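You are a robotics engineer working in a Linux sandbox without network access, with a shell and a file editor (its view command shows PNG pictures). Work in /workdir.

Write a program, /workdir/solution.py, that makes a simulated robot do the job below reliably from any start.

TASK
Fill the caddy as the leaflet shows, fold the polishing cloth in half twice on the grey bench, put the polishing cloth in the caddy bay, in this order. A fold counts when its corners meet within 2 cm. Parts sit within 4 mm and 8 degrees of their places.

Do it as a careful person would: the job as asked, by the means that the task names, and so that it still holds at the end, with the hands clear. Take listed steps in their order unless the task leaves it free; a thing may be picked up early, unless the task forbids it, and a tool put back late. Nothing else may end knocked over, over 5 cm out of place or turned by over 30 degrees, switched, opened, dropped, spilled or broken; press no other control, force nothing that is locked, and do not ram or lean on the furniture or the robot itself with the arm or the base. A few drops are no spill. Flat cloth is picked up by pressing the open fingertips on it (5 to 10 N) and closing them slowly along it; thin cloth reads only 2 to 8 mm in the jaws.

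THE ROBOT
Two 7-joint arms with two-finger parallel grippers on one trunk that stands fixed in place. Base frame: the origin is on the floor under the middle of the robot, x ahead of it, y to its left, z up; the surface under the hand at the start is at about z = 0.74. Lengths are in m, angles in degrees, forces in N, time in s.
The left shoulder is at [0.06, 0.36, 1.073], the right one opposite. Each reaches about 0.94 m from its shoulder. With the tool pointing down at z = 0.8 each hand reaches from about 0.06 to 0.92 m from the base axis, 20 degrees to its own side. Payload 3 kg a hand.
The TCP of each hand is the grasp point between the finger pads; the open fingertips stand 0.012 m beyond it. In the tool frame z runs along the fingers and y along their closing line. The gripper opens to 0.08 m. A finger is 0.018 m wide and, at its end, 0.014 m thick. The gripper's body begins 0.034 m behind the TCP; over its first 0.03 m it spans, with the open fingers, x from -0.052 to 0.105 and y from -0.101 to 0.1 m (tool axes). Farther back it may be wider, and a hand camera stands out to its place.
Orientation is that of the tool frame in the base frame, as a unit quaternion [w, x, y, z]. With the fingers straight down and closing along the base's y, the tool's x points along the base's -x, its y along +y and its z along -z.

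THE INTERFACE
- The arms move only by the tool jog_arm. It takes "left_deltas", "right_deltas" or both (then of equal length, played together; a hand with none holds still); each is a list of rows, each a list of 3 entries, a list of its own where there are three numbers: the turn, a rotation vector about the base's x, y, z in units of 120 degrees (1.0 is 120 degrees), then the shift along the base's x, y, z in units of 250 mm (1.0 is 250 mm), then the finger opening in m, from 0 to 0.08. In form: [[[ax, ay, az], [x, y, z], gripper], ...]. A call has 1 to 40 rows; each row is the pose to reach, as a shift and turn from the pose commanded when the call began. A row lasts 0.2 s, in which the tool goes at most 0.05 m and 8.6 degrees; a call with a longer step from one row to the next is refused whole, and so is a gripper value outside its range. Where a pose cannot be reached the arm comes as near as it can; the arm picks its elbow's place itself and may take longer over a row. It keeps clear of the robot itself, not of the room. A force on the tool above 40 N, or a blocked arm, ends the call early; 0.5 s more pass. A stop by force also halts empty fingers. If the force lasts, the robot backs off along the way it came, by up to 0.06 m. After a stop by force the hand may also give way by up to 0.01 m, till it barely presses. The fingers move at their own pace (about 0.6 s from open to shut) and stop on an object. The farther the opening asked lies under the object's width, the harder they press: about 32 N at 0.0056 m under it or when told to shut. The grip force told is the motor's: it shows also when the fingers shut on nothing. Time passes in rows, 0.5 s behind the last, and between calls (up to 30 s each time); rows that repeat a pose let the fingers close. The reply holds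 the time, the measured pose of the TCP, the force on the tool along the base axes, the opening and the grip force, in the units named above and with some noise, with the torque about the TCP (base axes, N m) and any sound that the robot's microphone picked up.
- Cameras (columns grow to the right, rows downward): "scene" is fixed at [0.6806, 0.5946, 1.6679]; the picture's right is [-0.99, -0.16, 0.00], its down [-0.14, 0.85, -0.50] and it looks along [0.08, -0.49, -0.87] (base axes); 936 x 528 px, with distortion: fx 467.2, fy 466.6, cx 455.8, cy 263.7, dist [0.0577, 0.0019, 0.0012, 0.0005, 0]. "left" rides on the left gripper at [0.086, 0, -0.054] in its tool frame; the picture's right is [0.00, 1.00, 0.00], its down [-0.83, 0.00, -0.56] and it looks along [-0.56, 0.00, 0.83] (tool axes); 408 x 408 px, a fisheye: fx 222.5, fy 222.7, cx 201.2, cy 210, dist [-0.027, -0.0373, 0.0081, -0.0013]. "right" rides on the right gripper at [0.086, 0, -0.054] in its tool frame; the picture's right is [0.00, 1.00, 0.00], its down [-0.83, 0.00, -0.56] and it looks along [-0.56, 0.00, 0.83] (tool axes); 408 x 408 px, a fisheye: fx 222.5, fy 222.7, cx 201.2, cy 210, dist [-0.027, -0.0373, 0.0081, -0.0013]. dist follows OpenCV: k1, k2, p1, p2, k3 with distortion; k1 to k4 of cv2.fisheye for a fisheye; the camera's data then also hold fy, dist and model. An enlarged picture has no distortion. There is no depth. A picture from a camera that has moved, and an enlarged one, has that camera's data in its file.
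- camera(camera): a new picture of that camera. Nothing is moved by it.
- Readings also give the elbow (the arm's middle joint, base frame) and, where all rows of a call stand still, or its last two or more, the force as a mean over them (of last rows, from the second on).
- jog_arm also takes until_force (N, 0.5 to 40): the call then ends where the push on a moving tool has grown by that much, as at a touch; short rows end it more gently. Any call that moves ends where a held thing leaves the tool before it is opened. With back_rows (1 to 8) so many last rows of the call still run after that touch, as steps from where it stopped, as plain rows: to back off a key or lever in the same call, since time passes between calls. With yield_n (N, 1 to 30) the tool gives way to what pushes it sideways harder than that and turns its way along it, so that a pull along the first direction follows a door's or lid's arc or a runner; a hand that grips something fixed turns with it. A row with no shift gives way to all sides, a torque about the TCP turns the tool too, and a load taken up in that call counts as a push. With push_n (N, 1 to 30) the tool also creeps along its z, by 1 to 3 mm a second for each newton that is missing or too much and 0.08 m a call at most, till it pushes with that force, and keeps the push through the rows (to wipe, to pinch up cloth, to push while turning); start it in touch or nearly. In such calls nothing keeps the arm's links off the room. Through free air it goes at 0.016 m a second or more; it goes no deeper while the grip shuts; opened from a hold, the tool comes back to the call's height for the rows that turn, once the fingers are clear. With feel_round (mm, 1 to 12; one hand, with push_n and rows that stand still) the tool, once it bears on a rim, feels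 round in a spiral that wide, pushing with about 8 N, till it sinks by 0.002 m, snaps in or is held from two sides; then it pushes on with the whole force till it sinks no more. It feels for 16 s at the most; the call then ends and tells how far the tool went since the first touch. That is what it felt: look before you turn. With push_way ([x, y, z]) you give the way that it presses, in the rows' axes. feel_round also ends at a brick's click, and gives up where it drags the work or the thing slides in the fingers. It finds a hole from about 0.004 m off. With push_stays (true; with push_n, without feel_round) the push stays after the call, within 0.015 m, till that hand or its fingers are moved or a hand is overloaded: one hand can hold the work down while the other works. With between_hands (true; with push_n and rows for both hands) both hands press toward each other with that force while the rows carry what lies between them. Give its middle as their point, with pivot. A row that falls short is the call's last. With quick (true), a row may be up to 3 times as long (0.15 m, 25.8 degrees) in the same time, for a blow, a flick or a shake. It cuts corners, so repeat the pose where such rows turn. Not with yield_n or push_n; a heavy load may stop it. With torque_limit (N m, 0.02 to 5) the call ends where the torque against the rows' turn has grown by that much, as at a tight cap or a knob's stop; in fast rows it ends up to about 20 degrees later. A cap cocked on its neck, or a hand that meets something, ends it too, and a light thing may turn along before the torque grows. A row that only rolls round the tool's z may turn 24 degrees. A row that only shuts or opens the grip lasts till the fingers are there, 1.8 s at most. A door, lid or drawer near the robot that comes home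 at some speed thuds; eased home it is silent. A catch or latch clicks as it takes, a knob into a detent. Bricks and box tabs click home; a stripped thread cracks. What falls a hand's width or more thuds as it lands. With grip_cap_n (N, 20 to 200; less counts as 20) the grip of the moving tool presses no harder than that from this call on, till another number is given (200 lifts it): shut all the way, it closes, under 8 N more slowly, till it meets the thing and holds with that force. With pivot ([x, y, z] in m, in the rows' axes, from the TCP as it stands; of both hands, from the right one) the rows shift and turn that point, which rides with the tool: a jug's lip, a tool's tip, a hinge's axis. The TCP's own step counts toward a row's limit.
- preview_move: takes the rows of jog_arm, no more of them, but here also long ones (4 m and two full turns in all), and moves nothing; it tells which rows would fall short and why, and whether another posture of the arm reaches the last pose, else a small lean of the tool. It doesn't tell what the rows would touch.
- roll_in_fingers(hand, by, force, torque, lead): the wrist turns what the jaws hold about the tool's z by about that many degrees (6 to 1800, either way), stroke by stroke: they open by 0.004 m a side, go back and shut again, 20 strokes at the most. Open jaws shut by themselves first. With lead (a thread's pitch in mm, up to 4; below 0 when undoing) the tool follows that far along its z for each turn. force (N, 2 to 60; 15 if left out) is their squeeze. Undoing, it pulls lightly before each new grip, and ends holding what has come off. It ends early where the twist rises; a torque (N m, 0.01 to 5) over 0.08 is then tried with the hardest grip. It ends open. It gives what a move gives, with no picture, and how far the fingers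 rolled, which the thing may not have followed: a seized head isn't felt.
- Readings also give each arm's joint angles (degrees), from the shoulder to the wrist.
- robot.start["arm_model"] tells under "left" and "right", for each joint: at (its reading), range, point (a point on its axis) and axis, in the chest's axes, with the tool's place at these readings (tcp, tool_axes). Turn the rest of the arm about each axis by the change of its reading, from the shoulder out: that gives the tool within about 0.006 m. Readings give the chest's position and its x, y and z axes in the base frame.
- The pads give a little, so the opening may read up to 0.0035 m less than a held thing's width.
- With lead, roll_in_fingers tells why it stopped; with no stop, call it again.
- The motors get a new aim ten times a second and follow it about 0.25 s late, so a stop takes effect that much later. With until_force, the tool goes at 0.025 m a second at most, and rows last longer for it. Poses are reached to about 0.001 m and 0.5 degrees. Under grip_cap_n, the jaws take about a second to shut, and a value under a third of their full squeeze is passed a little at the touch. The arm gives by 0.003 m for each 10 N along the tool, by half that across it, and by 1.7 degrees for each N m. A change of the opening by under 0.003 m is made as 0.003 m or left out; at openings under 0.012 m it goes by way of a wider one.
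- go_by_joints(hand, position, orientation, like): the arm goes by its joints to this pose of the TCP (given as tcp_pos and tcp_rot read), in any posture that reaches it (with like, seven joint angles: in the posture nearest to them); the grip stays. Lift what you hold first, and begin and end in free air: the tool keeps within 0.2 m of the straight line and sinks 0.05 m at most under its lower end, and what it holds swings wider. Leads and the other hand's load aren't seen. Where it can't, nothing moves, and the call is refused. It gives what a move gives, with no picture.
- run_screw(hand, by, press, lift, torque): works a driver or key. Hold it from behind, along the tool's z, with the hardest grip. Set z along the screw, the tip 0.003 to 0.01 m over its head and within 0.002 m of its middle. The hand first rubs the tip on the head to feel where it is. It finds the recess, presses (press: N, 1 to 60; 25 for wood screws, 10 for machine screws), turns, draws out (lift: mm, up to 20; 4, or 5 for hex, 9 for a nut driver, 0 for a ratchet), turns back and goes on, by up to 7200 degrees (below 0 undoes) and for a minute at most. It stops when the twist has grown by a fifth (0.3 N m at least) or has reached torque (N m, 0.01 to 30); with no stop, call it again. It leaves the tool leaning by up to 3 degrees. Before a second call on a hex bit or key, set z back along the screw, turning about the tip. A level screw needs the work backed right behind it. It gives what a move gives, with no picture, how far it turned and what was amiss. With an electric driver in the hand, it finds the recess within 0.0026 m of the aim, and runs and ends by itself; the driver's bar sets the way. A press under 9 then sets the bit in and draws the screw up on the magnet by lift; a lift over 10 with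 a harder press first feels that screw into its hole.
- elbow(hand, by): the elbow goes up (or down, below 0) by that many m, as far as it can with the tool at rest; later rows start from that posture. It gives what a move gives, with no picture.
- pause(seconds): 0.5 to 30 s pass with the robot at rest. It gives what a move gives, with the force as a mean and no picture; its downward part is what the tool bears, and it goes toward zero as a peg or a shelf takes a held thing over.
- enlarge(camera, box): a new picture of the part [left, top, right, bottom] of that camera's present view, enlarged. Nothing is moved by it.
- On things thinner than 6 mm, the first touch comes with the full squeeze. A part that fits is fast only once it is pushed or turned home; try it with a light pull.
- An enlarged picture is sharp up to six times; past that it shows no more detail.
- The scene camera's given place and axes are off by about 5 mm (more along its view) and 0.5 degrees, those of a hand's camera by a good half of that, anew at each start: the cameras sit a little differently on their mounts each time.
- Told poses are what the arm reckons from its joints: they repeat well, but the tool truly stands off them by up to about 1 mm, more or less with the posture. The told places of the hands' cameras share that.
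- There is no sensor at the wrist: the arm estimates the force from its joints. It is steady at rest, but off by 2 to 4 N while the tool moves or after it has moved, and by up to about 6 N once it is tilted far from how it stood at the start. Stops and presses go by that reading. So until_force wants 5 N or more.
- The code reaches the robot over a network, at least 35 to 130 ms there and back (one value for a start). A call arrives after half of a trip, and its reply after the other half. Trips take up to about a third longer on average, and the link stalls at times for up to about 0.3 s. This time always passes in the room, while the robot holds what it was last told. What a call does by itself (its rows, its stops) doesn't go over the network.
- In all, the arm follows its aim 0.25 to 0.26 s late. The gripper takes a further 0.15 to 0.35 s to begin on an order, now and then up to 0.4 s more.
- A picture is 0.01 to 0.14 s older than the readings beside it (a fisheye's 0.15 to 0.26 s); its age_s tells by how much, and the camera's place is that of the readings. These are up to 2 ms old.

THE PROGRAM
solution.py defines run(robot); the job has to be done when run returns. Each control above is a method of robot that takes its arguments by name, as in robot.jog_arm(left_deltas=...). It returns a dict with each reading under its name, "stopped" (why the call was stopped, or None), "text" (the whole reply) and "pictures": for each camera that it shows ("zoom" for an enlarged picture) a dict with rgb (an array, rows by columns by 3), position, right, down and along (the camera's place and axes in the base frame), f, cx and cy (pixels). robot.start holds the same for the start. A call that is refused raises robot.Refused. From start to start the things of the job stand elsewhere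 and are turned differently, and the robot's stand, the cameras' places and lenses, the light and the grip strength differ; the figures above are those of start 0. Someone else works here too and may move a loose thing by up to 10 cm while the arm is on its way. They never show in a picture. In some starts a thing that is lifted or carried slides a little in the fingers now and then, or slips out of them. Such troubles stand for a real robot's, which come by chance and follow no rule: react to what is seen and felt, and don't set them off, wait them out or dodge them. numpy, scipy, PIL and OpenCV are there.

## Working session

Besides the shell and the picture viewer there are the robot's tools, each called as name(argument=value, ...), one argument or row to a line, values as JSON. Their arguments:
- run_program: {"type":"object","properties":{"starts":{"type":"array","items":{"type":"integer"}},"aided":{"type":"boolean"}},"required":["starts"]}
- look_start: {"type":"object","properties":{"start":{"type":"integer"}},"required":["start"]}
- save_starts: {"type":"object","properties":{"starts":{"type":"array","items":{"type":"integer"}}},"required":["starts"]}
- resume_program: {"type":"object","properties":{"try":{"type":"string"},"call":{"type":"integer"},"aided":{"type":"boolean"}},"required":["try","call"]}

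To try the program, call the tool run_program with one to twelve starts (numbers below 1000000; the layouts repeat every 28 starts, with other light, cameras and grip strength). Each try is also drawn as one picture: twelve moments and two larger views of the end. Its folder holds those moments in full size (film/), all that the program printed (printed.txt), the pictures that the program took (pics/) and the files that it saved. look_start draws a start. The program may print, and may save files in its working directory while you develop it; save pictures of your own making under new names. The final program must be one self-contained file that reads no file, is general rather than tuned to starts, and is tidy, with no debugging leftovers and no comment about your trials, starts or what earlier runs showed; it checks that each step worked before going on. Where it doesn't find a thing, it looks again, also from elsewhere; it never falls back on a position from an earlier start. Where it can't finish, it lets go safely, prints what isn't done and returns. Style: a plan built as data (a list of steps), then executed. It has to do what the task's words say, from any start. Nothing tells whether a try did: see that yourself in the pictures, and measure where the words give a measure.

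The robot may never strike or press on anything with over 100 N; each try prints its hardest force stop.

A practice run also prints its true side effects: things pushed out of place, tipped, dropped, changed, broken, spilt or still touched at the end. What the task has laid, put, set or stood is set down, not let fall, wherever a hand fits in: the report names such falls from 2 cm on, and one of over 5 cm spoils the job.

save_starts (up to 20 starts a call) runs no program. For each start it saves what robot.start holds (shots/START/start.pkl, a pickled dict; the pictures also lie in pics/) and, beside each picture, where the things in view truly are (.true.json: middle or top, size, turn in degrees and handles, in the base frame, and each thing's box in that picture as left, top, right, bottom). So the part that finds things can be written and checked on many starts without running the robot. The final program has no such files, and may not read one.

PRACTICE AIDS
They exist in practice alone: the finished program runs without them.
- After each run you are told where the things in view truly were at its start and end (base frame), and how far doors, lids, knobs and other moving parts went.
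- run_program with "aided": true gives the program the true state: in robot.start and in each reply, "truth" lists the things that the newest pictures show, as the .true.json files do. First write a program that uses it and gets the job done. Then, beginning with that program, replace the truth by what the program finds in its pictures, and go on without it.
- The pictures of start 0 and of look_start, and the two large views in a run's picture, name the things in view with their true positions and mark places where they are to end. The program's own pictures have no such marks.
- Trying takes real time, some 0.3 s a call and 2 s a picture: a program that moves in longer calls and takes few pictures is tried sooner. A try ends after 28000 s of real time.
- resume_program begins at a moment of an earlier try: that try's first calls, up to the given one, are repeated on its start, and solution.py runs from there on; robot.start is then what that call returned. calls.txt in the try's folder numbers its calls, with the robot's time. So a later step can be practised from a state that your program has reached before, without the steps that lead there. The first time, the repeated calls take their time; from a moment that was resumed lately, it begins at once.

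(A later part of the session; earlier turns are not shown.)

View /tmp/m1.png

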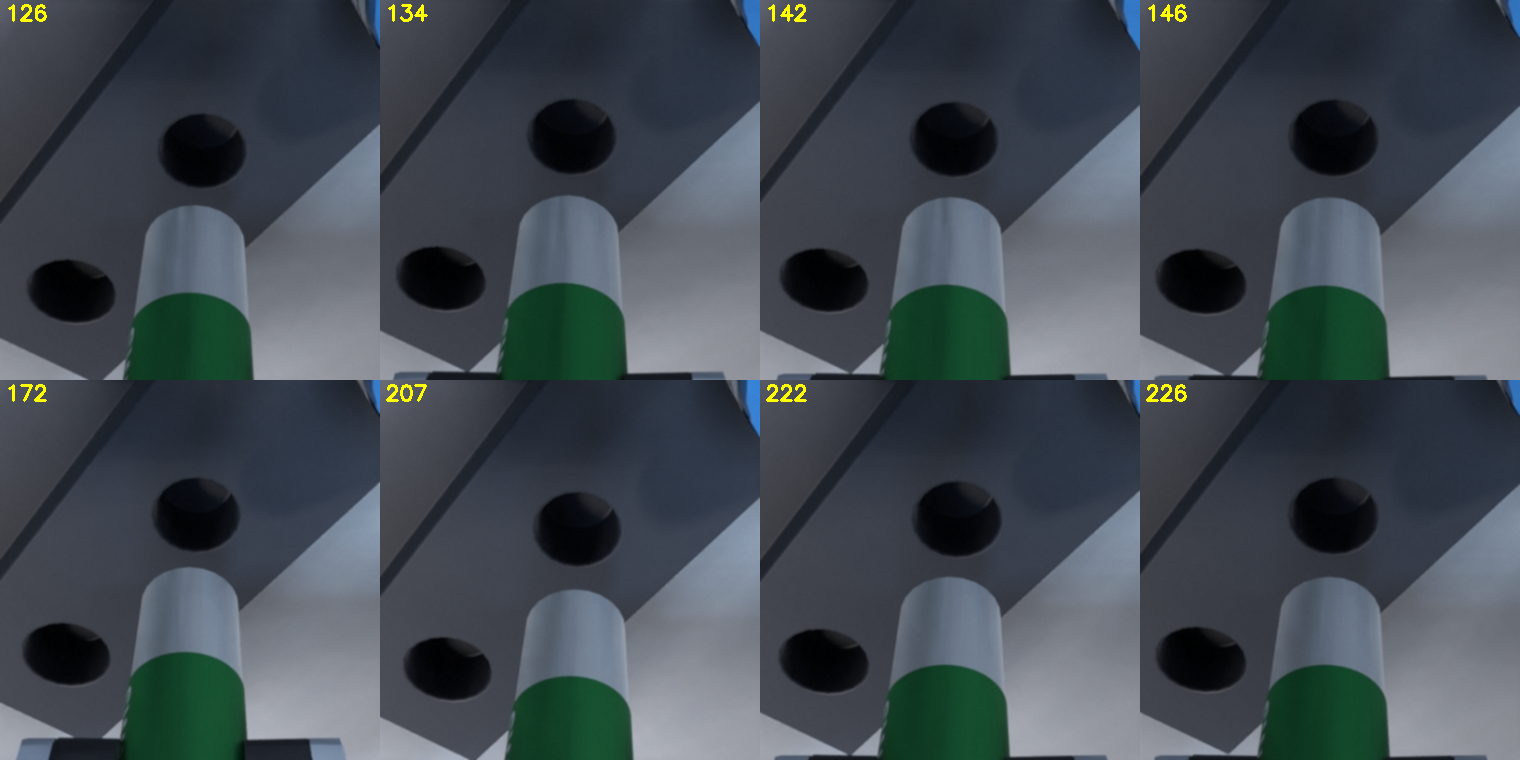

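```bash
cd /workdir; grep -l feel_round dev/*.py; for r in 068_start1005 059_start281 059_start283 059_start284; do grep -A9 "find_socket swab" runs/$r/log.txt | cut -c1-175 | grep -v "enlarge\|camera"; echo; done
```

```text
dev/e2.py
   > find_socket swab tube [0.7328, 0.3539] -> [0.7355, 0.3532] 
   > find_foot swab tube [0.7315, 0.3544, 0.8038] -> [0.7338, 0.3534, 0.8038] TRUE [0.731, 0.356, 0.84] tilt 0 z [0.804, 0.876]
  #144 t=261.1 real=362 n=4  l [0.7334, 0.3548, 0.8313] F[-0.3, 0.6, 1.4] w0.0192 ey0.37 q3 4 
  #145 t=262.3 real=364 n=3  l [0.7334, 0.3548, 0.8314] F[-0.3, 0.6, 1.4] w0.0192 ey0.37 q3 4 
  #146 t=263.6 real=366 n=3  l [0.7321, 0.3549, 0.8324] F[0.2, 1.2, 1.2] w0.0192 ey0.37 q3 4 
  #147 t=266.3 real=371 n=10 {'until_force': 6} l [0.733, 0.3547, 0.7934] F[0.2, -1.0, 2.4] w0.0192 ey0.37 q3 4 stopped in row 10 (left hand): the force on the tool changed by
  #148 t=267.6 real=373 n=1  l [0.7329, 0.3546, 0.7933] F[-1.0, -1.0, 1.9] w0.0432 ey0.37 q3 4 
  #149 t=268.8 real=374 n=3  l [0.7321, 0.3551, 0.8741] F[-2.5, -1.7, 0.9] w0.0432 ey0.37 q3 4 
  #150 t=271.4 real=377 n=10  l [0.5756, 0.359, 1.0586] F[-0.1, -0.9, 1.5] w0.0432 ey0.36 q3 -0 

   > find_socket swab tube [0.8116, 0.3426] -> [0.8137, 0.342] 
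   > find_foot swab tube [0.8109, 0.3425, 0.8041] -> [0.8138, 0.3428, 0.8041] TRUE [0.81, 0.343, 0.84] tilt 0 z [0.804, 0.876]
  #102 t=169.3 real=217 n=4  l [0.8106, 0.3423, 0.8316] F[0.3, -1.3, 1.5] w0.0192 ey0.39 
  #103 t=170.5 real=219 n=3  l [0.8106, 0.3424, 0.8316] F[0.4, -1.3, 1.4] w0.0192 ey0.39 
  #104 t=171.7 real=220 n=3  l [0.8099, 0.3409, 0.8324] F[-0.2, -0.6, 0.2] w0.0192 ey0.39 
  #105 t=174.0 real=223 n=10 {'until_force': 6} l [0.8103, 0.3418, 0.8022] F[0.8, -1.4, 4.0] w0.0192 ey0.39 stopped in row 9 (left hand): the force on the tool changed by as m
  #106 t=175.4 real=225 n=4  l [0.81, 0.3412, 0.8426] F[0.0, -1.8, -0.6] w0.0192 ey0.39 
   > find_socket swab tube [0.8137, 0.342] -> [0.8125, 0.3419] 
   > find_foot swab tube [0.8131, 0.3412, 0.8044] -> [0.8056, 0.3444, 0.8044] TRUE [0.809, 0.342, 0.829] tilt 0 z [0.793, 0.865]
  #108 t=177.0 real=228 n=4  l [0.8165, 0.3385, 0.8198] F[-0.5, -1.4, 1.2] w0.0192 ey0.38 
  #109 t=178.2 real=230 n=3  l [0.8173, 0.3389, 0.82] F[-2.3, -1.6, 0.3] w0.0192 ey0.38 
  #110 t=179.3 real=231 n=3  l [0.8173, 0.3389, 0.8199] F[-2.2, -1.7, 0.3] w0.0192 ey0.38 
  #111 t=180.7 real=234 n=10 {'until_force': 6} l [0.8174, 0.3388, 0.8137] F[-1.6, -1.4, 1.2] w0.0192 ey0.38 stopped in row 4 (left hand): the force on the tool changed by as 
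  #112 t=182.0 real=236 n=4  l [0.8168, 0.3383, 0.8536] F[-1.5, -2.0, 0.2] w0.0192 ey0.38 
   > find_socket swab tube [0.8125, 0.3419] -> [0.8115, 0.3419] 
   > find_foot swab tube [0.8124, 0.3415, 0.8039] -> [0.8197, 0.3382, 0.8039] TRUE [0.816, 0.339, 0.84] tilt 0 z [0.804, 0.876]
  #114 t=183.7 real=239 n=4  l [0.8087, 0.3421, 0.8318] F[-3.2, -1.9, 0.1] w0.0192 ey0.39 
  #115 t=185.5 real=242 n=10 {'until_force': 6} l [0.8089, 0.3426, 0.8122] F[0.0, -1.8, 1.8] w0.0192 ey0.38 stopped in row 6 (left hand): the force on the tool changed by as m
  #116 t=186.9 real=244 n=4  l [0.8089, 0.3422, 0.8531] F[-1.1, -1.8, 0.2] w0.0192 ey0.38 
   > find_socket swab tube [0.8115, 0.3419] -> [0.8122, 0.3418] 
   > find_foot swab tube [0.8118, 0.3421, 0.8034] -> [0.812, 0.3419, 0.8034] TRUE [0.808, 0.343, 0.839] tilt 0 z [0.803, 0.875]
  #118 t=188.5 real=248 n=4  l [0.81, 0.3427, 0.8315] F[-0.3, -2.1, 0.1] w0.0192 ey0.38 
  #119 t=189.7 real=249 n=3  l [0.8111, 0.342, 0.8317] F[-0.8, -2.7, 1.0] w0.0192 ey0.38 
  #120 t=190.9 real=251 n=3  l [0.8112, 0.3421, 0.8319] F[-0.6, -2.8, 0.9] w0.0192 ey0.38 
  #121 t=193.6 real=254 n=10 {'until_force': 6} l [0.8107, 0.3419, 0.7937] F[-0.8, -0.3, 1.6] w0.0192 ey0.38 stopped in row 10 (left hand): the force on the tool changed by as
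  #122 t=194.6 real=255 n=1  l [0.8107, 0.3419, 0.7937] F[-0.8, -0.1, 1.2] w0.0434 ey0.38 
  #123 t=195.7 real=256 n=3  l [0.8105, 0.3421, 0.874] F[0.4, -3.4, -0.2] w0.0434 ey0.38 
  #124 t=198.1 real=258 n=9  l [0.7785, 0.2481, 1.0589] F[-0.5, 0.5, 1.1] w0.0434 ey0.34 

   > find_socket swab tube [0.6402, 0.2297] -> [0.6423, 0.2314] 
   > find_foot swab tube [0.6399, 0.2301, 0.8035] -> [0.6424, 0.2306, 0.8035] TRUE [0.64, 0.23, 0.84] tilt 0 z [0.804, 0.876]
  #102 t=174.7 real=228 n=4  l [0.6401, 0.2303, 0.8325] F[0.2, -1.8, 0.3] w0.0194 ey0.34 
  #103 t=175.9 real=230 n=3  l [0.6397, 0.2307, 0.8325] F[-0.6, -0.7, 0.3] w0.0194 ey0.34 
  #104 t=178.6 real=235 n=10 {'until_force': 6} l [0.6402, 0.2305, 0.794] F[1.0, -1.0, 1.1] w0.0194 ey0.34 stopped in row 10 (left hand): the force on the tool changed by as m
  #105 t=179.6 real=236 n=1  l [0.6398, 0.2312, 0.794] F[0.5, -0.6, 0.2] w0.0433 ey0.34 
  #106 t=180.9 real=238 n=3  l [0.6391, 0.2305, 0.8754] F[1.0, 0.4, 0.5] w0.0433 ey0.34 
  #107 t=183.4 real=240 n=9  l [0.6071, 0.3251, 1.0594] F[0.1, -0.3, 0.0] w0.0433 ey0.36 
   > find_caddy   -> {'centre': '[0.6654, 0.3244]', 'yaw': '167.5000'} TRUE [0.667, 0.325, 0.752] 168.0

   > find_socket swab tube [0.6838, 0.3843] -> [0.6857, 0.3842] 
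   > find_foot swab tube [0.6828, 0.3837, 0.8044] -> [0.6851, 0.3833, 0.8044] TRUE [0.683, 0.385, 0.84] tilt 0 z [0.804, 0.876]
  #102 t=174.5 real=219 n=4  l [0.6833, 0.385, 0.8313] F[2.3, 0.5, 0.6] w0.0192 ey0.39 
  #103 t=176.3 real=222 n=10 {'until_force': 6} l [0.6833, 0.3853, 0.813] F[2.0, 1.1, 2.7] w0.0192 ey0.39 stopped in row 6 (left hand): the force on the tool changed by as muc
  #104 t=177.7 real=224 n=4  l [0.6833, 0.3852, 0.8532] F[1.5, 0.5, -1.5] w0.0192 ey0.39 
   > find_socket swab tube [0.6857, 0.3842] -> [0.6861, 0.3835] 
   > find_foot swab tube [0.6856, 0.3843, 0.8033] -> [0.6857, 0.3835, 0.8033] TRUE [0.683, 0.385, 0.84] tilt 0 z [0.804, 0.876]
  #106 t=179.4 real=228 n=4  l [0.6835, 0.3852, 0.8317] F[1.1, -0.2, 1.4] w0.0192 ey0.39 
  #107 t=181.3 real=230 n=10 {'until_force': 6} l [0.684, 0.3852, 0.8128] F[1.4, 1.2, 2.4] w0.0192 ey0.39 stopped in row 6 (left hand): the force on the tool changed by as muc
  #108 t=182.7 real=233 n=4  l [0.6839, 0.3851, 0.8522] F[1.9, 1.8, 0.0] w0.0192 ey0.39 
   > find_socket swab tube [0.6861, 0.3835] -> [0.6861, 0.3837] 
   > find_foot swab tube [0.6863, 0.3834, 0.8023] -> [0.686, 0.3836, 0.8023] TRUE [0.684, 0.385, 0.839] tilt 0 z [0.803, 0.875]
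  #110 t=184.4 real=236 n=4  l [0.6838, 0.3852, 0.8323] F[2.1, 1.1, 2.8] w0.0192 ey0.39 
  #111 t=186.3 real=239 n=10 {'until_force': 6} l [0.684, 0.385, 0.8127] F[0.1, 0.0, 2.3] w0.0192 ey0.39 stopped in row 6 (left hand): the force on the tool changed by as much
  #112 t=187.7 real=241 n=4  l [0.6833, 0.3852, 0.8529] F[-0.4, -0.5, 0.8] w0.0192 ey0.39 
   > find_socket swab tube [0.6861, 0.3837] -> [0.6865, 0.3839] 
   > find_foot swab tube [0.6854, 0.3837, 0.803] -> [0.6855, 0.3839, 0.803] TRUE [0.684, 0.385, 0.839] tilt 0 z [0.803, 0.875]
  #114 t=189.4 real=244 n=4  l [0.6862, 0.3856, 0.8319] F[0.4, 0.8, 1.5] w0.0192 ey0.39 
  #115 t=190.6 real=246 n=3  l [0.6854, 0.385, 0.8322] F[1.6, 0.6, 0.4] w0.0192 ey0.39 
  #116 t=191.8 real=247 n=3  l [0.686, 0.3856, 0.8318] F[1.5, -0.4, -0.8] w0.0192 ey0.39 
  #117 t=193.7 real=251 n=10 {'until_force': 6} l [0.6862, 0.3852, 0.8128] F[2.1, 1.9, 1.4] w0.0192 ey0.39 stopped in row 6 (left hand): the force on the tool changed by as mu
  #118 t=195.1 real=252 n=4  l [0.6859, 0.3854, 0.8528] F[1.9, 2.0, -0.2] w0.0192 ey0.39 
   > find_socket swab tube [0.6865, 0.3839] -> [0.6861, 0.3835] 
   > find_foot swab tube [0.6881, 0.3841, 0.8029] -> [0.6883, 0.3835, 0.8029] TRUE [0.686, 0.385, 0.839] tilt 0 z [0.803, 0.875]
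  #120 t=196.8 real=256 n=4  l [0.6837, 0.3866, 0.8315] F[3.1, -0.6, 2.1] w0.0192 ey0.39 
  #121 t=198.0 real=257 n=3  l [0.6847, 0.3872, 0.8325] F[2.3, -0.9, 1.2] w0.0192 ey0.39 
  #122 t=199.2 real=259 n=3  l [0.685, 0.3861, 0.8316] F[1.2, -0.2, 2.0] w0.0192 ey0.39 
  #123 t=201.0 real=263 n=10 {'until_force': 6} l [0.6849, 0.386, 0.8133] F[0.1, 0.9, 0.2] w0.0192 ey0.39 stopped in row 6 (left hand): the force on the tool changed by as muc
  #124 t=202.4 real=265 n=4  l [0.6846, 0.3862, 0.8534] F[2.1, -1.2, 0.3] w0.0192 ey0.39 
   > find_socket swab tube [0.6861, 0.3835] -> [0.6865, 0.3838] 
   > find_foot swab tube [0.687, 0.3843, 0.8035] -> [0.6867, 0.3843, 0.8035] TRUE [0.685, 0.386, 0.84] tilt 0 z [0.804, 0.876]
  #126 t=204.2 real=270 n=4  l [0.6832, 0.3867, 0.8318] F[1.4, -0.8, 0.6] w0.0192 ey0.39 
  #127 t=205.4 real=271 n=3  l [0.6841, 0.3872, 0.8319] F[3.0, 0.7, 1.9] w0.0192 ey0.39 
  #128 t=206.6 real=273 n=3  l [0.6842, 0.3872, 0.8319] F[3.0, 0.7, 1.9] w0.0192 ey0.39 
  #129 t=208.4 real=275 n=10 {'until_force': 6} l [0.6833, 0.3869, 0.8136] F[0.9, 0.4, 0.5] w0.0192 ey0.39 stopped in row 6 (left hand): the force on the tool changed by as mu
  #130 t=209.8 real=277 n=4  l [0.6834, 0.3868, 0.8536] F[0.1, 0.8, 3.0] w0.0192 ey0.39 
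   > find_socket swab tube [0.6865, 0.3838] -> [0.6865, 0.3836] 
   > find_foot swab tube [0.6855, 0.3849, 0.8037] -> [0.6854, 0.385, 0.8037] TRUE [0.684, 0.387, 0.84] tilt 0 z [0.804, 0.876]
  #132 t=211.6 real=281 n=4  l [0.6831, 0.3853, 0.8317] F[1.1, -0.1, 1.8] w0.0192 ey0.39 
  #133 t=213.3 real=284 n=10 {'until_force': 6} l [0.683, 0.3853, 0.8135] F[0.2, 0.1, 0.6] w0.0192 ey0.39 stopped in row 6 (left hand): the force on the tool changed by as muc
  #134 t=214.7 real=286 n=4  l [0.6829, 0.3855, 0.8535] F[1.9, 0.9, 0.0] w0.0192 ey0.39 
   > find_socket swab tube [0.6865, 0.3836] -> [0.6864, 0.3837] 
   > find_foot swab tube [0.6849, 0.3837, 0.8036] -> [0.6847, 0.3839, 0.8036] TRUE [0.683, 0.386, 0.84] tilt 0 z [0.803, 0.876]
  #136 t=216.5 real=290 n=4  l [0.6834, 0.3842, 0.8315] F[0.4, 1.2, 2.0] w0.0192 ey0.39 
  #137 t=217.7 real=291 n=3  l [0.6842, 0.3845, 0.8322] F[1.9, 1.3, 1.3] w0.0192 ey0.39 
  #138 t=218.9 real=292 n=3  l [0.6846, 0.3834, 0.8322] F[1.9, 1.0, 1.5] w0.0192 ey0.39 
  #139 t=221.6 real=297 n=10 {'until_force': 6} l [0.6844, 0.384, 0.7937] F[1.5, 0.4, 4.6] w0.0192 ey0.39 stopped in row 10 (left hand): the force on the tool changed by as mu
  #140 t=222.8 real=298 n=1  l [0.6843, 0.3839, 0.7936] F[1.4, 0.3, 4.5] w0.0431 ey0.39 
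  #141 t=224.0 real=299 n=3  l [0.6836, 0.3838, 0.8745] F[1.3, 1.7, 0.0] w0.0431 ey0.39 
  #142 t=226.7 real=301 n=10  l [0.7223, 0.3769, 1.0594] F[2.5, 1.9, 0.7] w0.0431 ey0.37 
```

```bash
cd /workdir; wc -l src/*.py; cat dev/mk.sh; cat src/e_parts.py
```

```text
  250 src/a_base.py
  344 src/b_see.py
  115 src/c_cloth.py
  158 src/d_rig.py
  393 src/e_parts.py
  544 src/f_fold.py
   66 src/g_plan.py
 1870 total
#!/bin/bash
cd /workdir; cat src/[a-z]_*.py "$@" > solution.py; python3 -c "import ast;ast.parse(open('/workdir/solution.py').read())"
# ---------------------------------------------------------------- the bench

class Bench:
    """What is known of the work place, and the looks that find it out."""

    def __init__(self, rig):
        self.rig = rig
        self.front = None               # the x of the front edge
        self.caddy = None
        self.heap = np.empty((0, 2))    # the points that the crumpled cloth covers
        self.standing = {}              # where the loose parts were last seen
        self.seated = set()

    def point(self, depth, y, height=0.0):
        """The point that far behind the front edge and above the top."""
        return np.array([self.front + depth, y, BENCH + height])

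    def look_at(self, hand, target, distance, yaw=0.0, pitch=0.0, zoom=None):
        """A picture of the target, enlarged to the given radius around it, if any."""
        pose = viewpoint(hand, target, distance, yaw, pitch, self.rig.aim[hand].grip)
        self.rig.go({hand: pose.level(max(pose.p[2], CLEAR_HEIGHT))})
        return self.rig.look(hand, None if zoom is None else ring(target, zoom))

    def measure(self):
        """Finds the front edge, and from views of it how each hand camera sits on its mount."""
        self.rig.park("left")
        for x, y in ((0.45, -0.05), (0.38, -0.1), (0.55, -0.1), (0.62, -0.2)):
            self.rig.go({"right": Pose.pitched([x, y, 1.02], 0, -15)})
            self.front = find_front(self.rig.look("right"))
            if self.front:
                break
        else:
            raise Setback("the bench's front edge is not in sight")
        for hand in HANDS[::-1]:
            self.rig.mount[hand], pictures = np.zeros(6), []
            for depth, height, yaw, pitch in ((0.1, 0.3, 0, -15), (0.11, 0.135, 0, -20), (0.14, 0.135, 90, -10),
                                              (0.02, 0.135, 90, -10), (0.03, 0.135, 175, 0)):
                place = self.point(depth, 0.03 * SIDE[hand], height)
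                self.rig.go({hand: Pose.pitched(place, -SIDE[hand] * yaw, pitch)})
                pictures.append(self.rig.look(hand))
            self.rig.mount[hand], self.front = fit_mount(pictures, self.front)
            self.rig.park(hand)

    def find_caddy(self):
        """Looks where the caddy was last seen, then over the bench's left half."""
        views = [(self.point(0.27, 0.33), 0.42, 0), (self.point(0.35, 0.33), 0.45, -30),
                 (self.point(0.2, 0.45), 0.42, 20), (self.point(0.25, 0.18), 0.42, -20)]
        if self.caddy:
            views.insert(0, (at(self.caddy.centre, BENCH), 0.4, 0))
        for target, distance, yaw in views:
            picture = self.look_at("left", target, distance, yaw)
            self.note_heap(picture)
            caddy = find_caddy(picture, self.front, self.caddy if self.seated else None)
            if caddy:
                self.caddy = caddy
                return caddy
        raise Setback("the caddy is not in sight")

    def note_heap(self, picture):
        view = Map(picture, self.point(0.22, 0), (0.25, 0.4), BENCH + 0.01, 0.005)
        mask = ndimage.binary_opening(view.cloth)
        if mask.sum() > 200 and view.seen[ndimage.binary_dilation(mask, iterations=2)].all():
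            self.heap = view.xy[mask]

    def find_part(self, part):
        """Looks where the part was last seen, then all over the bench."""
        views = [("right", self.point(0.2, -0.25), 0.34, -45), ("right", self.point(0.3, -0.28), 0.36, -5),
                 ("right", self.point(0.15, -0.05), 0.34, 20), ("left", self.point(0.15, 0.1), 0.34, -20),
                 ("left", self.point(0.2, 0.38), 0.36, 30), ("left", self.point(0.35, 0.2), 0.38, -30)]
        if part in self.standing:
            xy = self.standing.pop(part)
            hand = "left" if xy[1] > -0.12 else "right"
            views.insert(0, (hand, at(xy, BENCH + 0.04), 0.24, azimuth(hand, xy) - 30))
        for hand, target, distance, yaw in views:
            picture = self.look_at(hand, target, distance, yaw, 14)
            self.note_heap(picture)
            sightings = {other: find_part(picture, other, self.front) for other in PARTS if other not in self.seated}
            self.standing.update({other: seen.foot[:2] for other, seen in sightings.items() if seen})
            if sightings[part]:
                return sightings[part]
        raise Setback(f"the {part.name} is not in sight")

    def locate(self, hand, part, rough):
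        """The part at its true height, which two views from different sides give."""
        views = []
        for turn in (-65, 25, -115, -20, 65):
            target = rough.point(part.colour_middle)
            picture = self.look_at(hand, target, 0.23, azimuth(hand, target) + SIDE[hand] * turn)
            seen = find_part(picture, part, self.front, may_stand=rough.upright)
            if seen:
                rough = seen
                views.append((picture.eye, rough.point(part.colour_middle)))
            if len(views) == 2:
                levels = rough.point(part.colour_middle)[2] + np.arange(0, 0.05, 0.002)
                level = min(levels, key=lambda z: length(cast(*views[0], z) - cast(*views[1], z)))
                return find_part(picture, part, self.front, BENCH + level - levels[0], rough.upright) or rough
        raise Setback(f"the {part.name} is no longer where it was")

    def others(self, part):
        """Where the other parts stand, as far as that is known."""
        places = {**self.standing, **{seated: self.caddy.socket(seated) for seated in self.seated}}
        return {other: xy for other, xy in places.items() if other != part}

    def room_at(self, xy, part):
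        """The distance from xy to the nearest known thing other than the part."""
        things = np.vstack([self.heap, *self.others(part).values()])
        return length(things - xy).min(initial=self.caddy.outside(xy))

    def gap(self, points, part):
        """How far the points keep from the caddy and from the other parts, up to 0.012 m."""
        gaps = [np.maximum(length(points[..., :2] - xy) - other.radius, points[..., 2] - CADDY_FLOOR - other.height)
                for other, xy in self.others(part).items()]
        return min(0.012, np.min([self.caddy.gap(points), *gaps]))


# ---------------------------------------------------------------- filling the caddy

MOST_SLIDE = 0.04    # how far a part can slide down in the fingers and still be held


class Filler:
    """Brings the parts to their sockets; the right hand passes on what the left one cannot reach."""

    def __init__(self, rig, bench):
        self.rig, self.bench = rig, bench
        self.foot = np.zeros(3)    # of the held part, in the tool frame
        self.pitch = 0             # with which the hand holds that part upright
        self.caddy_drawn = False
        self.begun = set()         # the parts that the hands have set about
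        self.tried = []            # where the fingers have failed to take a part

    def seat(self, part):
        """Stands the part up, passes it to the left hand and puts it in, as far as each is needed."""
        bench = self.bench
        if bench.caddy is None:
            bench.find_caddy()
        if part in self.begun and self.is_seated(part):
            return
        self.begun.add(part)
        for _ in range(8):
            sighting = bench.find_part(part)
            hand = "left" if sighting.foot[1] > -0.12 else "right"
            if not sighting.upright or bench.caddy.outside(sighting.foot[:2]) < 0.02:
                sighting = bench.locate(hand, part, sighting)
            foot = sighting.foot
            if not sighting.upright:
                self.take_lying(hand, part, sighting)
            elif hand == "right" or not reaches("left", Pose(foot + 0.06 * UP, azimuth("left", foot))):
                self.pick(hand, part, foot)
                self.set_on_bench(hand, part)
            else:
                self.insert(part, foot)
                if self.is_seated(part):
                    return
        raise Setback(f"the {part.name} does not come to stand in its socket")

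    def is_seated(self, part):
        """Whether the part shows in its socket; one that was not felt to go in has to show there from two sides."""
        bench = self.bench
        socket = bench.find_caddy().socket(part)
        needed, limit = (1, 0.008) if part in bench.seated else (2, 0.0045)
        bench.seated.discard(part)
        for turn in (0, -50, 30)[:4 - needed]:
            picture = bench.look_at("left", at(socket, CADDY_TOP + 0.02), 0.22, azimuth("left", socket) + turn, 12)
            seen = find_again(picture, part, Sighting(at(socket, CADDY_FLOOR), UP, CADDY_TOP - CADDY_FLOOR))
            needed -= bool(seen and length(seen.foot[:2] - socket) < limit)
            if not needed:
                bench.seated.add(part)
                bench.standing.pop(part, None)
                return True
        return False

    def grasp(self, hand, part, foot, pitch=None):
        """The yaw and pitch that hold the part upright on that spot, with the hand clear of the other parts."""
        points, options = [foot + UP * (part.grip_height + rise) for rise in (0, 0.11)], []
        for turn in range(-180, 101, 10):
            yaw = azimuth(hand, foot) + SIDE[hand] * turn
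            lean = least_pitch(hand, points, yaw) if pitch is None else pitch
            if lean is not None and all(reaches(hand, Pose.pitched(p, yaw, lean)) for p in points):
                gap = self.bench.gap(Pose.pitched(points[0], yaw, lean).underside, part)
                options.append((abs(lean) + abs(turn) / 5 + 10 * (abs(turn) > 60) - 1500 * gap, yaw, lean))
        if not options:
            raise Setback(f"the {hand} hand cannot hold the {part.name} there")
        return min(options)[1:]

    def pick(self, hand, part, foot, pitch=None):
        """Takes the standing part from above, looking again on the way."""
        rig = self.rig
        yaw, self.pitch = self.grasp(hand, part, foot, pitch)
        pose = Pose.pitched(foot + UP * part.grip_height, yaw, self.pitch, 2 * part.radius + 0.036)
        rig.go({hand: pose.up(0.075)})
        sighting = find_again(rig.look(hand), part, Sighting(foot, UP))
        if not sighting or length(sighting.foot - foot) > 0.02:
            raise Setback(f"the {part.name} is no longer where it was")
        pose = pose.shifted(sighting.foot - foot)
        rig.move({hand: pose.up(part.height - part.grip_height + 0.02)})
        self.take(hand, part, pose, sighting.foot)

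    def take(self, hand, part, pose, foot):
        """Lowers the hand to the pose and grips; notes where the foot is in the tool."""
        rig = self.rig
        self.tried.append(pose.p)
        if rig.feel(hand, pose, 8) and rig.aim[hand].p[2] > pose.p[2] + 0.005:
            raise Setback(f"the fingers met something above the {part.name}")
        rig.grip(hand, 0, grip_cap_n=40)
        if abs(rig.width(hand) - 2 * part.radius) > 0.005:
            rig.grip(hand, pose.grip)
            raise Setback(f"the fingers missed the {part.name}")
        held = rig.measured(hand)
        self.foot = (foot - held.p) @ held.axes * [1, 0, 1]
        self.tried = []

    def holding_at(self, hand, part, place):
        """The pose that holds the part upright with its foot at the place."""
        pose = Pose.pitched(place, *self.grasp(hand, part, place, self.pitch), 0)
        return pose.shifted(-pose.axes @ self.foot)

    def foot_now(self, hand):
        held = self.rig.measured(hand)
        return held.p + held.axes @ self.foot

    def carry(self, hand, pose):
        """Takes the hand to the pose with the held part's foot above the other things."""
        self.rig.go({hand: pose}, clear=BENCH + 0.115 - (pose.axes @ self.foot)[2])

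    def let_go(self, hand, part):
        self.rig.grip(hand, 2 * part.radius + 0.022)
        self.rig.move({hand: self.rig.aim[hand].level(CLEAR_HEIGHT)})

    def set_on_bench(self, hand, part):
        """Sets the held part down as it was taken, on a free spot that both hands reach."""
        bench = self.bench
        spots = [bench.point(depth, y) for depth in np.arange(0.08, 0.2, 0.03) for y in np.arange(-0.09, 0.1, 0.03)]
        spot = max(spots, key=lambda p: min(bench.room_at(p[:2], part), 0.085) - 0.1 * length(p - bench.point(0.08, 0)))
        pose = self.holding_at(hand, part, spot)
        self.carry(hand, pose.up(MOST_SLIDE))
        if not self.rig.feel(hand, pose.up(-0.015)):
            raise Setback(f"the {part.name} did not come down on the bench")
        self.let_go(hand, part)
        bench.standing[part] = spot[:2]

    def failures_at(self, pose):
        return sum(length(pose.p - p) < 0.007 for p in self.tried)

    def take_lying(self, hand, part, sighting):
        """Stands the lying part up, with the camera toward its top; from a cramped place it is only moved clear."""
        bench = self.bench
        spot = sighting.point(0.045) + UP * max(0, 0.014 - part.radius)
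        outward = azimuth(hand, spot)
        twist = SIDE[hand] * (wrist_yaw(hand, spot, angle_of(-sighting.axis)) - outward)
        yaw = outward + SIDE[hand] * np.clip(twist, -199, 109)
        pose = within_reach(hand, Pose(spot, yaw, grip=2 * part.radius + 0.024))
        room = min(bench.room_at(sighting.point(along)[:2], part) for along in (0, part.height / 2, part.height))
        if (room < 0.02 or bench.gap(pose.underside, part) < 0.005 or pose.underside[:, 2].min() < BENCH - 0.002
                or self.failures_at(pose) or not reaches(hand, pose)):
            return self.move_clear(hand, part, sighting)
        self.rig.go({hand: pose.up(0.035)})
        self.take(hand, part, pose, sighting.foot)
        self.pitch = pose.lean @ heading(pose.yaw) - 90
        self.stand_by_edge(hand, part)

    def move_clear(self, hand, part, sighting):
        """Takes the lying part wherever the fingers have room, and lays it on a free spot."""
        options = []
        for along, flip, skew, pitch in product(np.arange(0.012, 0.063, 0.01), (0, 180), range(-40, 41, 20),
                                                (-40, -20, 0, 15)):
            spot, foot = (sighting.point(along) + UP * rise for rise in (0.005, -part.radius))
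            yaw = wrist_yaw(hand, spot, angle_of(sighting.axis) + flip + skew)
            pose = within_reach(hand, Pose.pitched(spot, yaw, pitch, 2 * part.radius + 0.014 + abs(skew) / 1500))
            rise = max(0, foot[2] + 0.002 - pose.underside[:, 2].min())
            gap = min(self.bench.gap(pose.up(rise).but(grip=opening).underside, part)
                      for opening in (pose.grip, 2 * part.radius))
            if reaches(hand, pose) and rise < 0.005 and gap > 0.002:
                awkward = (abs(skew) + length(pose.lean)) / 10 + 100 * abs(along - part.colour_middle)
                options.append((awkward - 2000 * min(gap, 0.006) + 10 * self.failures_at(pose), pose.up(rise), foot))
        if not options or len(self.tried) % 4 == 3:
            return self.roll_out(hand, part, sighting)
        _, pose, foot = min(options, key=lambda option: option[0])
        self.rig.go({hand: pose.up(0.035)})
        self.take(hand, part, pose, foot)
        self.pitch = pose.lean @ heading(pose.yaw)
        self.set_on_bench(hand, part)

    def roll_out(self, hand, part, sighting):
        """Presses the shut fingers on a part that lies along a wall, and rolls it away from there."""
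        rig, bench = self.rig, self.bench
        middle, across = sighting.point(0.035), np.cross(UP, sighting.axis)
        room = [bench.gap(middle + np.outer(np.arange(0.008, 0.03, 0.002), way), part)
                - 0.001 * length(middle + way - SHOULDER[hand]) for way in (across, -across)]
        away = across * np.sign(room[0] - room[1])
        self.tried = []
        for lead, turn in product(np.arange(-0.008, 0.012, 0.001), (0, 180, 90, 270)):
            yaw = wrist_yaw(hand, middle, angle_of(sighting.axis) + turn)
            pose = within_reach(hand, Pose(middle + lead * away + UP * (part.radius + 0.006), yaw, grip=0.002))
            overlap = ((middle - pose.underside[len(HAND_BODY):]) @ away).max()
            if reaches(hand, pose) and overlap > 0.003 and bench.gap(pose.underside, part) > 0.002:
                rig.go({hand: pose.up(0.024)})
                rig.feel(hand, pose.up(-0.002), 5)
                rig.press([hand], 5, 3)
                rig.move({hand: rig.aim[hand].shifted(2 * (overlap - 0.001) * away)}, step=0.003, push_n=5)
                return rig.move({hand: rig.aim[hand].up(0.02)}, step=0.01)
        raise Setback(f"the fingers have no room at the {part.name}")

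    def stand_by_edge(self, hand, part):
        """Stands a part that is held from its side; the hand lies level for it, off the bench's front edge."""
        bench, rig = self.bench, self.rig
        spot = max((bench.point(0.04, y) for y in np.arange(-0.06, 0.07, 0.03)),
                   key=lambda p: min(bench.room_at(p[:2], part), 0.1) - 0.1 * abs(p[1]))
        pose = Pose.pitched(spot, -210 * SIDE[hand], self.pitch, 0)
        pose = pose.shifted(-pose.axes @ self.foot)
        over = Pose(at(spot, BENCH + 0.22), -180 * SIDE[hand], grip=0)
        rig.go({hand: over}, clear=BENCH + 0.16)
        if not rig.swing(hand, pose.up(0.12), flipped=True):
            raise Setback(f"the hand cannot turn the {part.name} upright")
        rig.move({hand: pose.up(MOST_SLIDE)}, step=0.025)
        if not rig.feel(hand, pose.up(-0.02)):
            raise Setback(f"the {part.name} did not come down on the bench")
        rig.grip(hand, 0.07)
        back = rig.aim[hand].shifted(-0.045 * pose.axes[:, 2])
        rig.move({hand: [back, back.up(0.14)]}, step=0.025)
        rig.swing(hand, over)
        bench.standing[part] = spot[:2]

    def put_down(self, part):
        """Stands the part on the bench if a hand still holds it, and takes the hands away."""
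        for hand in HANDS:
            if self.rig.aim[hand].grip == 0 and self.rig.width(hand) > part.radius:
                (self.set_on_bench if self.pitch > -55 else self.stand_by_edge)(hand, part)
        self.rig.park(*HANDS)

    def draw_caddy(self, socket):
        """Takes the caddy by a wall and slides it a little nearer."""
        rig, caddy = self.rig, self.bench.find_caddy()
        walls = [(caddy.point(along, across), caddy.yaw + turn + flip) for flip in (0, 180)
                 for along, across, turn in ((-0.098, -0.05, 90), (0.098, -0.05, 90), (0, -0.126, 0))]
        poses = [Pose(at(xy, CADDY_FLOOR + 0.017), wrist_yaw("left", xy, yaw), grip=0.034) for xy, yaw in walls]
        pose = min(poses, key=lambda p: length(p.p - SHOULDER["left"]) + (not reaches("left", p)))
        rig.go({"left": within_reach("left", pose.up(0.035))})
        if rig.feel("left", within_reach("left", pose), 8):
            raise Setback("the fingers met something above the caddy's wall")
        rig.grip("left", 0, grip_cap_n=30)
        self.caddy_drawn = rig.width("left") > 0.0007
        if self.caddy_drawn:
            rig.travel({"left": rig.aim["left"].shifted(at(-0.04 * heading(azimuth("left", socket)), 0))}, step=0.008)
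        rig.grip("left", 0.02)
        self.bench.find_caddy()

    def insert(self, part, foot):
        """The left hand lines the part's foot up with the socket by sight and lowers it in."""
        bench, rig = self.bench, self.rig
        socket = bench.find_caddy().socket(part)
        if not self.caddy_drawn and not reaches("left", Pose.pitched(at(socket, 0.8), azimuth("left", socket), 22)):
            self.draw_caddy(socket)
            socket = bench.caddy.socket(part)
        self.pick("left", part, foot, self.grasp("left", part, at(socket, CADDY_FLOOR))[1])
        for nudge in [np.zeros(2)] * 3 + list(0.0015 * heading(np.arange(0, 360, 60))):
            above = self.holding_at("left", part, at(socket, CADDY_FLOOR)).up(CADDY_TOP - CADDY_FLOOR + MOST_SLIDE)
            if length(above.p - rig.aim["left"].p) > 0.01:
                self.carry("left", above)
            foot = self.foot_now("left")
            picture = rig.look("left", np.vstack([ring(foot, 0.035), ring(at(socket, CADDY_TOP), 0.03)]))
            seen = find_socket(picture, part, socket)
            if seen is None:
                self.carry("left", above.up(0.08))
                socket = bench.find_caddy().socket(part)
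                continue
            socket, foot, held = seen, find_foot(picture, part, foot), rig.measured("left")
            if foot is not None:
                self.foot = (foot - held.p) @ held.axes
            if self.lower_into(at(socket + nudge, CADDY_TOP)):
                self.let_go("left", part)
                bench.seated.add(part)
                return
        raise Setback(f"the {part.name} does not go into its socket")

    def lower_into(self, mouth):
        """Lowers the foot through the mouth; where it meets the rim instead, learns its height and lifts it again."""
        rig, start = self.rig, mouth + UP * 0.018
        if not rig.feel("left", rig.aim["left"].shifted(start - self.foot_now("left")), 8):
            for _ in range(3):
                miss = start - self.foot_now("left")
                if length(miss[:2]) > 0.0003 or abs(miss[2]) > 0.002:
                    rig.move({"left": rig.aim["left"].shifted(miss)}, rest=2)
            rig.feel("left", rig.aim["left"].up(-0.046))
        depth = CADDY_TOP - self.foot_now("left")[2]
        if depth > 0.012:
            return True
        if abs(depth) > 0.003:
            self.foot = self.foot + UP * depth @ rig.measured("left").axes
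        rig.move({"left": rig.aim["left"].up(0.04)}, rest=2)
        return False
```

```bash
cd /workdir; cat src/d_rig.py; cat src/g_plan.py
```

```text
# ---------------------------------------------------------------- the arms

class Rig:
    """The two arms and their cameras, driven by poses in the base frame."""

    def __init__(self, robot):
        self.robot, self.reading = robot, robot.start
        self.mount = {hand: np.zeros(6) for hand in HANDS}    # the shift and turn of each camera on its mount
        self.aim = {hand: Pose([0, 0, 0]) for hand in HANDS}
        self.aim = {hand: self.measured(hand) for hand in HANDS}

    def measured(self, hand):
        axes = Rotation.from_quat(np.roll(self.reading[hand + "_tcp_rot"], -1)).as_matrix()
        return Pose.from_axes(self.reading[hand + "_tcp_pos"], axes, self.aim[hand].yaw, self.aim[hand].grip)

    def width(self, hand):
        return self.reading[hand + "_grip_width"]

    def rows(self, paths, step, turn):
        """The paths cut into rows that are short enough, the hands in step."""
        rows, now = {hand: [] for hand in paths}, self.aim
        for leg in range(max(map(len, paths.values()))):
            goal = {hand: path[min(leg, len(path) - 1)] for hand, path in paths.items()}
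            count = 1 + int(max(max(length(goal[hand].p - now[hand].p) / step, now[hand].turn_to(goal[hand]) / turn)
                                for hand in paths))
            for hand in paths:
                rows[hand] += [now[hand].toward(goal[hand], (i + 1) / count) for i in range(count)]
            now = goal
        return rows

    def deltas(self, rows):
        """The rows as jog_arm takes them."""
        def row(start, pose):
            turn = Rotation.from_matrix(pose.axes @ start.axes.T).as_rotvec(degrees=True)
            return [(turn / 120).tolist(), ((pose.p - start.p) / 0.25).tolist(), pose.grip]
        return {hand + "_deltas": [row(self.aim[hand], pose) for pose in poses] for hand, poses in rows.items()}

    def travel(self, paths, step=0.04, turn=8.0, rest=0, **options):
        """Takes each hand through its poses, then stays for some rows; gives the reason if it was stopped early."""
        paths = {hand: path if isinstance(path, list) else [path] for hand, path in paths.items()}
        paths = {hand: path + path[-1:] * rest for hand, path in paths.items()}
        while all(paths.values()):
            rows = self.rows(paths, step, turn)
            count = min(next((i for i, pose in enumerate(poses) if i == 40 or self.aim[hand].turn_to(pose) > 150),
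                             len(poses)) for hand, poses in rows.items())
            self.reading = self.robot.jog_arm(**self.deltas({h: rows[h][:count] for h in rows}), **options)
            for hand in rows:
                self.aim[hand] = rows[hand][count - 1]
                there = self.measured(hand)
                astray = length(there.p - self.aim[hand].p) > 0.003 or there.turn_to(self.aim[hand]) > 2
                if self.reading["stopped"] or astray or "push_n" in options:
                    self.aim[hand] = there
            if self.reading["stopped"]:
                return self.reading["stopped"]
            paths = {hand: poses[count:] for hand, poses in rows.items()}
        return None

    def move(self, paths, **options):
        """Like travel, where a stop means that something went wrong."""
        stopped = self.travel(paths, **options)
        if stopped:
            raise Setback(stopped)

    def feel(self, hand, goal, force=6):
        """Goes slowly toward the goal; true if the hand or its load touched something on the way."""
        stopped = self.travel({hand: goal}, step=0.005, until_force=force)
        if stopped and "as much as was asked" not in stopped:
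            raise Setback(stopped)
        return bool(stopped)

    def swing(self, hand, pose, flipped=False):
        """Takes the hand to the pose by its joints: elbow up, or elbow out with the wrist flipped to point outward."""
        side, turn = SIDE[hand], azimuth(hand, pose.p)
        twist = side * (pose.yaw - turn)
        like = ([-side * turn - 28, 30, 25, 140, -132, 35, twist + 120] if flipped
                else [-side * turn, 20, 0, 110, 0, 50, twist])
        try:
            self.reading = self.robot.go_by_joints(hand=hand, position=pose.p.tolist(), like=like, orientation=np.roll(
                Rotation.from_matrix(pose.axes).as_quat(), 1).tolist())
        except self.robot.Refused:
            return False
        self.aim[hand] = pose.but(grip=self.aim[hand].grip)
        self.aim[hand] = self.measured(hand)
        return not self.reading["stopped"]

    def glide(self, poses, clear, rest):
        """Takes the hands to their poses by a way that keeps each TCP at the clear height or above it."""
        low = [hand for hand in poses if self.aim[hand].p[2] < clear - 0.005]
        if low:
            self.move({hand: self.aim[hand].level(clear) for hand in low})
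        high = {hand: within_reach(hand, pose.level(max(pose.p[2], clear))) for hand, pose in poses.items()}
        if "right" in poses:
            self.spare_wall(high["right"])
        for legs in range(1 + int(max(self.aim[hand].turn_to(high[hand]) for hand in poses) / 70), 0, -1):
            for hand in poses:
                self.untwist(hand)
            if legs > 1:
                self.move({hand: self.aim[hand].toward(high[hand], 1 / legs) for hand in poses})
        self.move({hand: [high[hand], pose] for hand, pose in poses.items()}, rest=rest)
        for hand in poses:
            self.tuck_elbow(hand)

    def untwist(self, hand):
        """Brings an arm that has rolled far from its elbow-up posture back to it."""
        _, _, upper_arm, _, forearm, *_ = self.reading[hand + "_joint angles"]
        if abs(forearm) > 100 or abs(upper_arm) > 40 and length((self.aim[hand].p - SHOULDER[hand])[:2]) > 0.45:
            self.swing(hand, self.aim[hand])

    def spare_wall(self, goal):
        """Takes the empty right hand outward by its joints where rows would swing its elbow against the side wall."""
        now = self.aim["right"]
        if now.grip > 0 and self.reading["right_elbow"][1] < -0.37 and goal.p[1] < min(-0.15, now.p[1] - 0.05):
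            now, goal = (pose.level(max(pose.p[2], CLEAR_HEIGHT + 0.06)) for pose in (now, goal))
            self.move({"right": now})
            self.swing("right", goal)

    def tuck_elbow(self, hand):
        """Raises an elbow that stands out to the side, where a wall may be."""
        if SIDE[hand] * self.reading[hand + "_elbow"][1] > max(0.385, SIDE[hand] * self.aim[hand].p[1] + 0.03):
            with suppress(self.robot.Refused):
                self.reading = self.robot.elbow(hand=hand, by=0.05)

    def park(self, *hands):
        poses = {hand: Pose([0.52, 0.33 * SIDE[hand], 1.0]) for hand in hands}
        away = {hand: pose for hand, pose in poses.items() if length(self.aim[hand].p - pose.p) > 0.01}
        if away:
            self.glide(away, CLEAR_HEIGHT, 0)

    def go(self, poses, clear=CLEAR_HEIGHT):
        """Like glide, once an empty hand that would be in the way is parked."""
        for idle in set(HANDS) - set(poses):
            way = np.linspace(self.aim[other_hand(idle)].p, poses[other_hand(idle)].p, 6)[1:]
            if self.aim[idle].grip > 0 and (SIDE[idle] * (self.aim[idle].p - way))[:, 1].min() < 0.3:
                self.park(idle)
        self.glide(poses, clear, 2)

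    def press(self, hands, force, rows):
        """Lets the hands sink until they bear on what lies under them with that force."""
        self.move({hand: self.aim[hand] for hand in hands}, rest=rows - 1, push_n=force)

    def grip(self, hand, opening, **options):
        self.travel({hand: self.aim[hand].but(grip=opening)}, **options)

    def look(self, hand, around=None):
        """A picture from the hand; enlarged so as to hold the given points, if any."""
        pose, lens = self.measured(hand), self.robot.start["pictures"][hand]
        if around is None:
            return Picture(self.robot.camera(camera=hand)["pictures"][hand], pose.axes, self.mount[hand])
        axes = CAMERA_AXES @ pose.axes.T
        place = dict(zip(("right", "down", "along"), axes), position=pose.p + pose.axes @ CAMERA_IN_TOOL)
        uv = Picture({**lens, **place}, pose.axes, self.mount[hand]).pixels(np.asarray(around))
        size = np.array(lens["rgb"].shape[1::-1])
        half = np.clip(np.ptp(uv, axis=0).max() / 2 + 6, 35, 155)
        middle = np.clip((uv.min(0) + uv.max(0)) / 2, half, size - half)
        box = [int(edge) for edge in (*(middle - half), *(middle + half))]
        return Picture(self.robot.enlarge(camera=hand, box=box)["pictures"]["zoom"], pose.axes, self.mount[hand])


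# ---------------------------------------------------------------- the plan

ATTEMPTS = 10       # at each step
FRESH_STARTS = 3    # with the cloth


@dataclass(frozen=True)
class Step:
    """One step of the plan."""
    task: str
    act: Callable            # does the step, and checks that it worked
    let_go: Callable         # frees the hands safely after a setback
    restart: bool = False    # whether the work goes on from here when a later step finds the cloth undone


def make_plan(rig):
    bench = Bench(rig)
    filler, handler = Filler(rig, bench), Handler(rig, bench)
    spreader, folder = Spreader(handler), Folder(handler)
    return [
        Step("measure the bench's edge and the hand cameras", bench.measure, partial(rig.park, *HANDS)),
        *(Step(f"stand the {part.name} in its socket", partial(filler.seat, part), partial(filler.put_down, part))
          for part in PARTS),
        Step("spread the cloth out", spreader.spread, handler.put_down, restart=True),
        Step("fold the cloth in half", folder.fold_once, handler.put_down),
        Step("fold the cloth in half again", folder.fold_again, handler.put_down),
        Step("press the fold flat", folder.crease, handler.put_down),
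        Step("lay the cloth in the bay", folder.stow, handler.put_down),
        Step("see that the cloth lies within the bay", folder.settle, handler.put_down),
        Step("press its corners flat", folder.smooth, handler.put_down),
    ]


def execute(plan, refused):
    """Works through the plan; gives the steps that are not done."""
    index, setbacks, fresh_starts = 0, Counter(), 0
    while index < len(plan):
        step = plan[index]
        try:
            step.act()
            print("Done:", step.task)
            index += 1
        except (Setback, Unfinished, refused) as trouble:
            print(f"Trouble ({step.task}): {trouble}")
            for _ in range(ATTEMPTS):
                with suppress(Setback, refused):
                    step.let_go()
                    break
            setbacks[index] += 1
            if isinstance(trouble, Undone) and not step.restart:
                index = next(i for i, earlier in enumerate(plan) if earlier.restart)
                setbacks, fresh_starts = Counter(), fresh_starts + 1
            if isinstance(trouble, Unfinished) or setbacks[index] >= ATTEMPTS or fresh_starts > FRESH_STARTS:
                break
    return plan[index:]


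def run(robot):
    rig = Rig(robot)
    left_over = execute(make_plan(rig), robot.Refused)
    with suppress(Setback, robot.Refused):
        rig.park(*(hand for hand in HANDS if rig.aim[hand].grip > 0))
    for step in left_over:
        print("Not done:", step.task)
    if not left_over:
        print("The job is done.")
```

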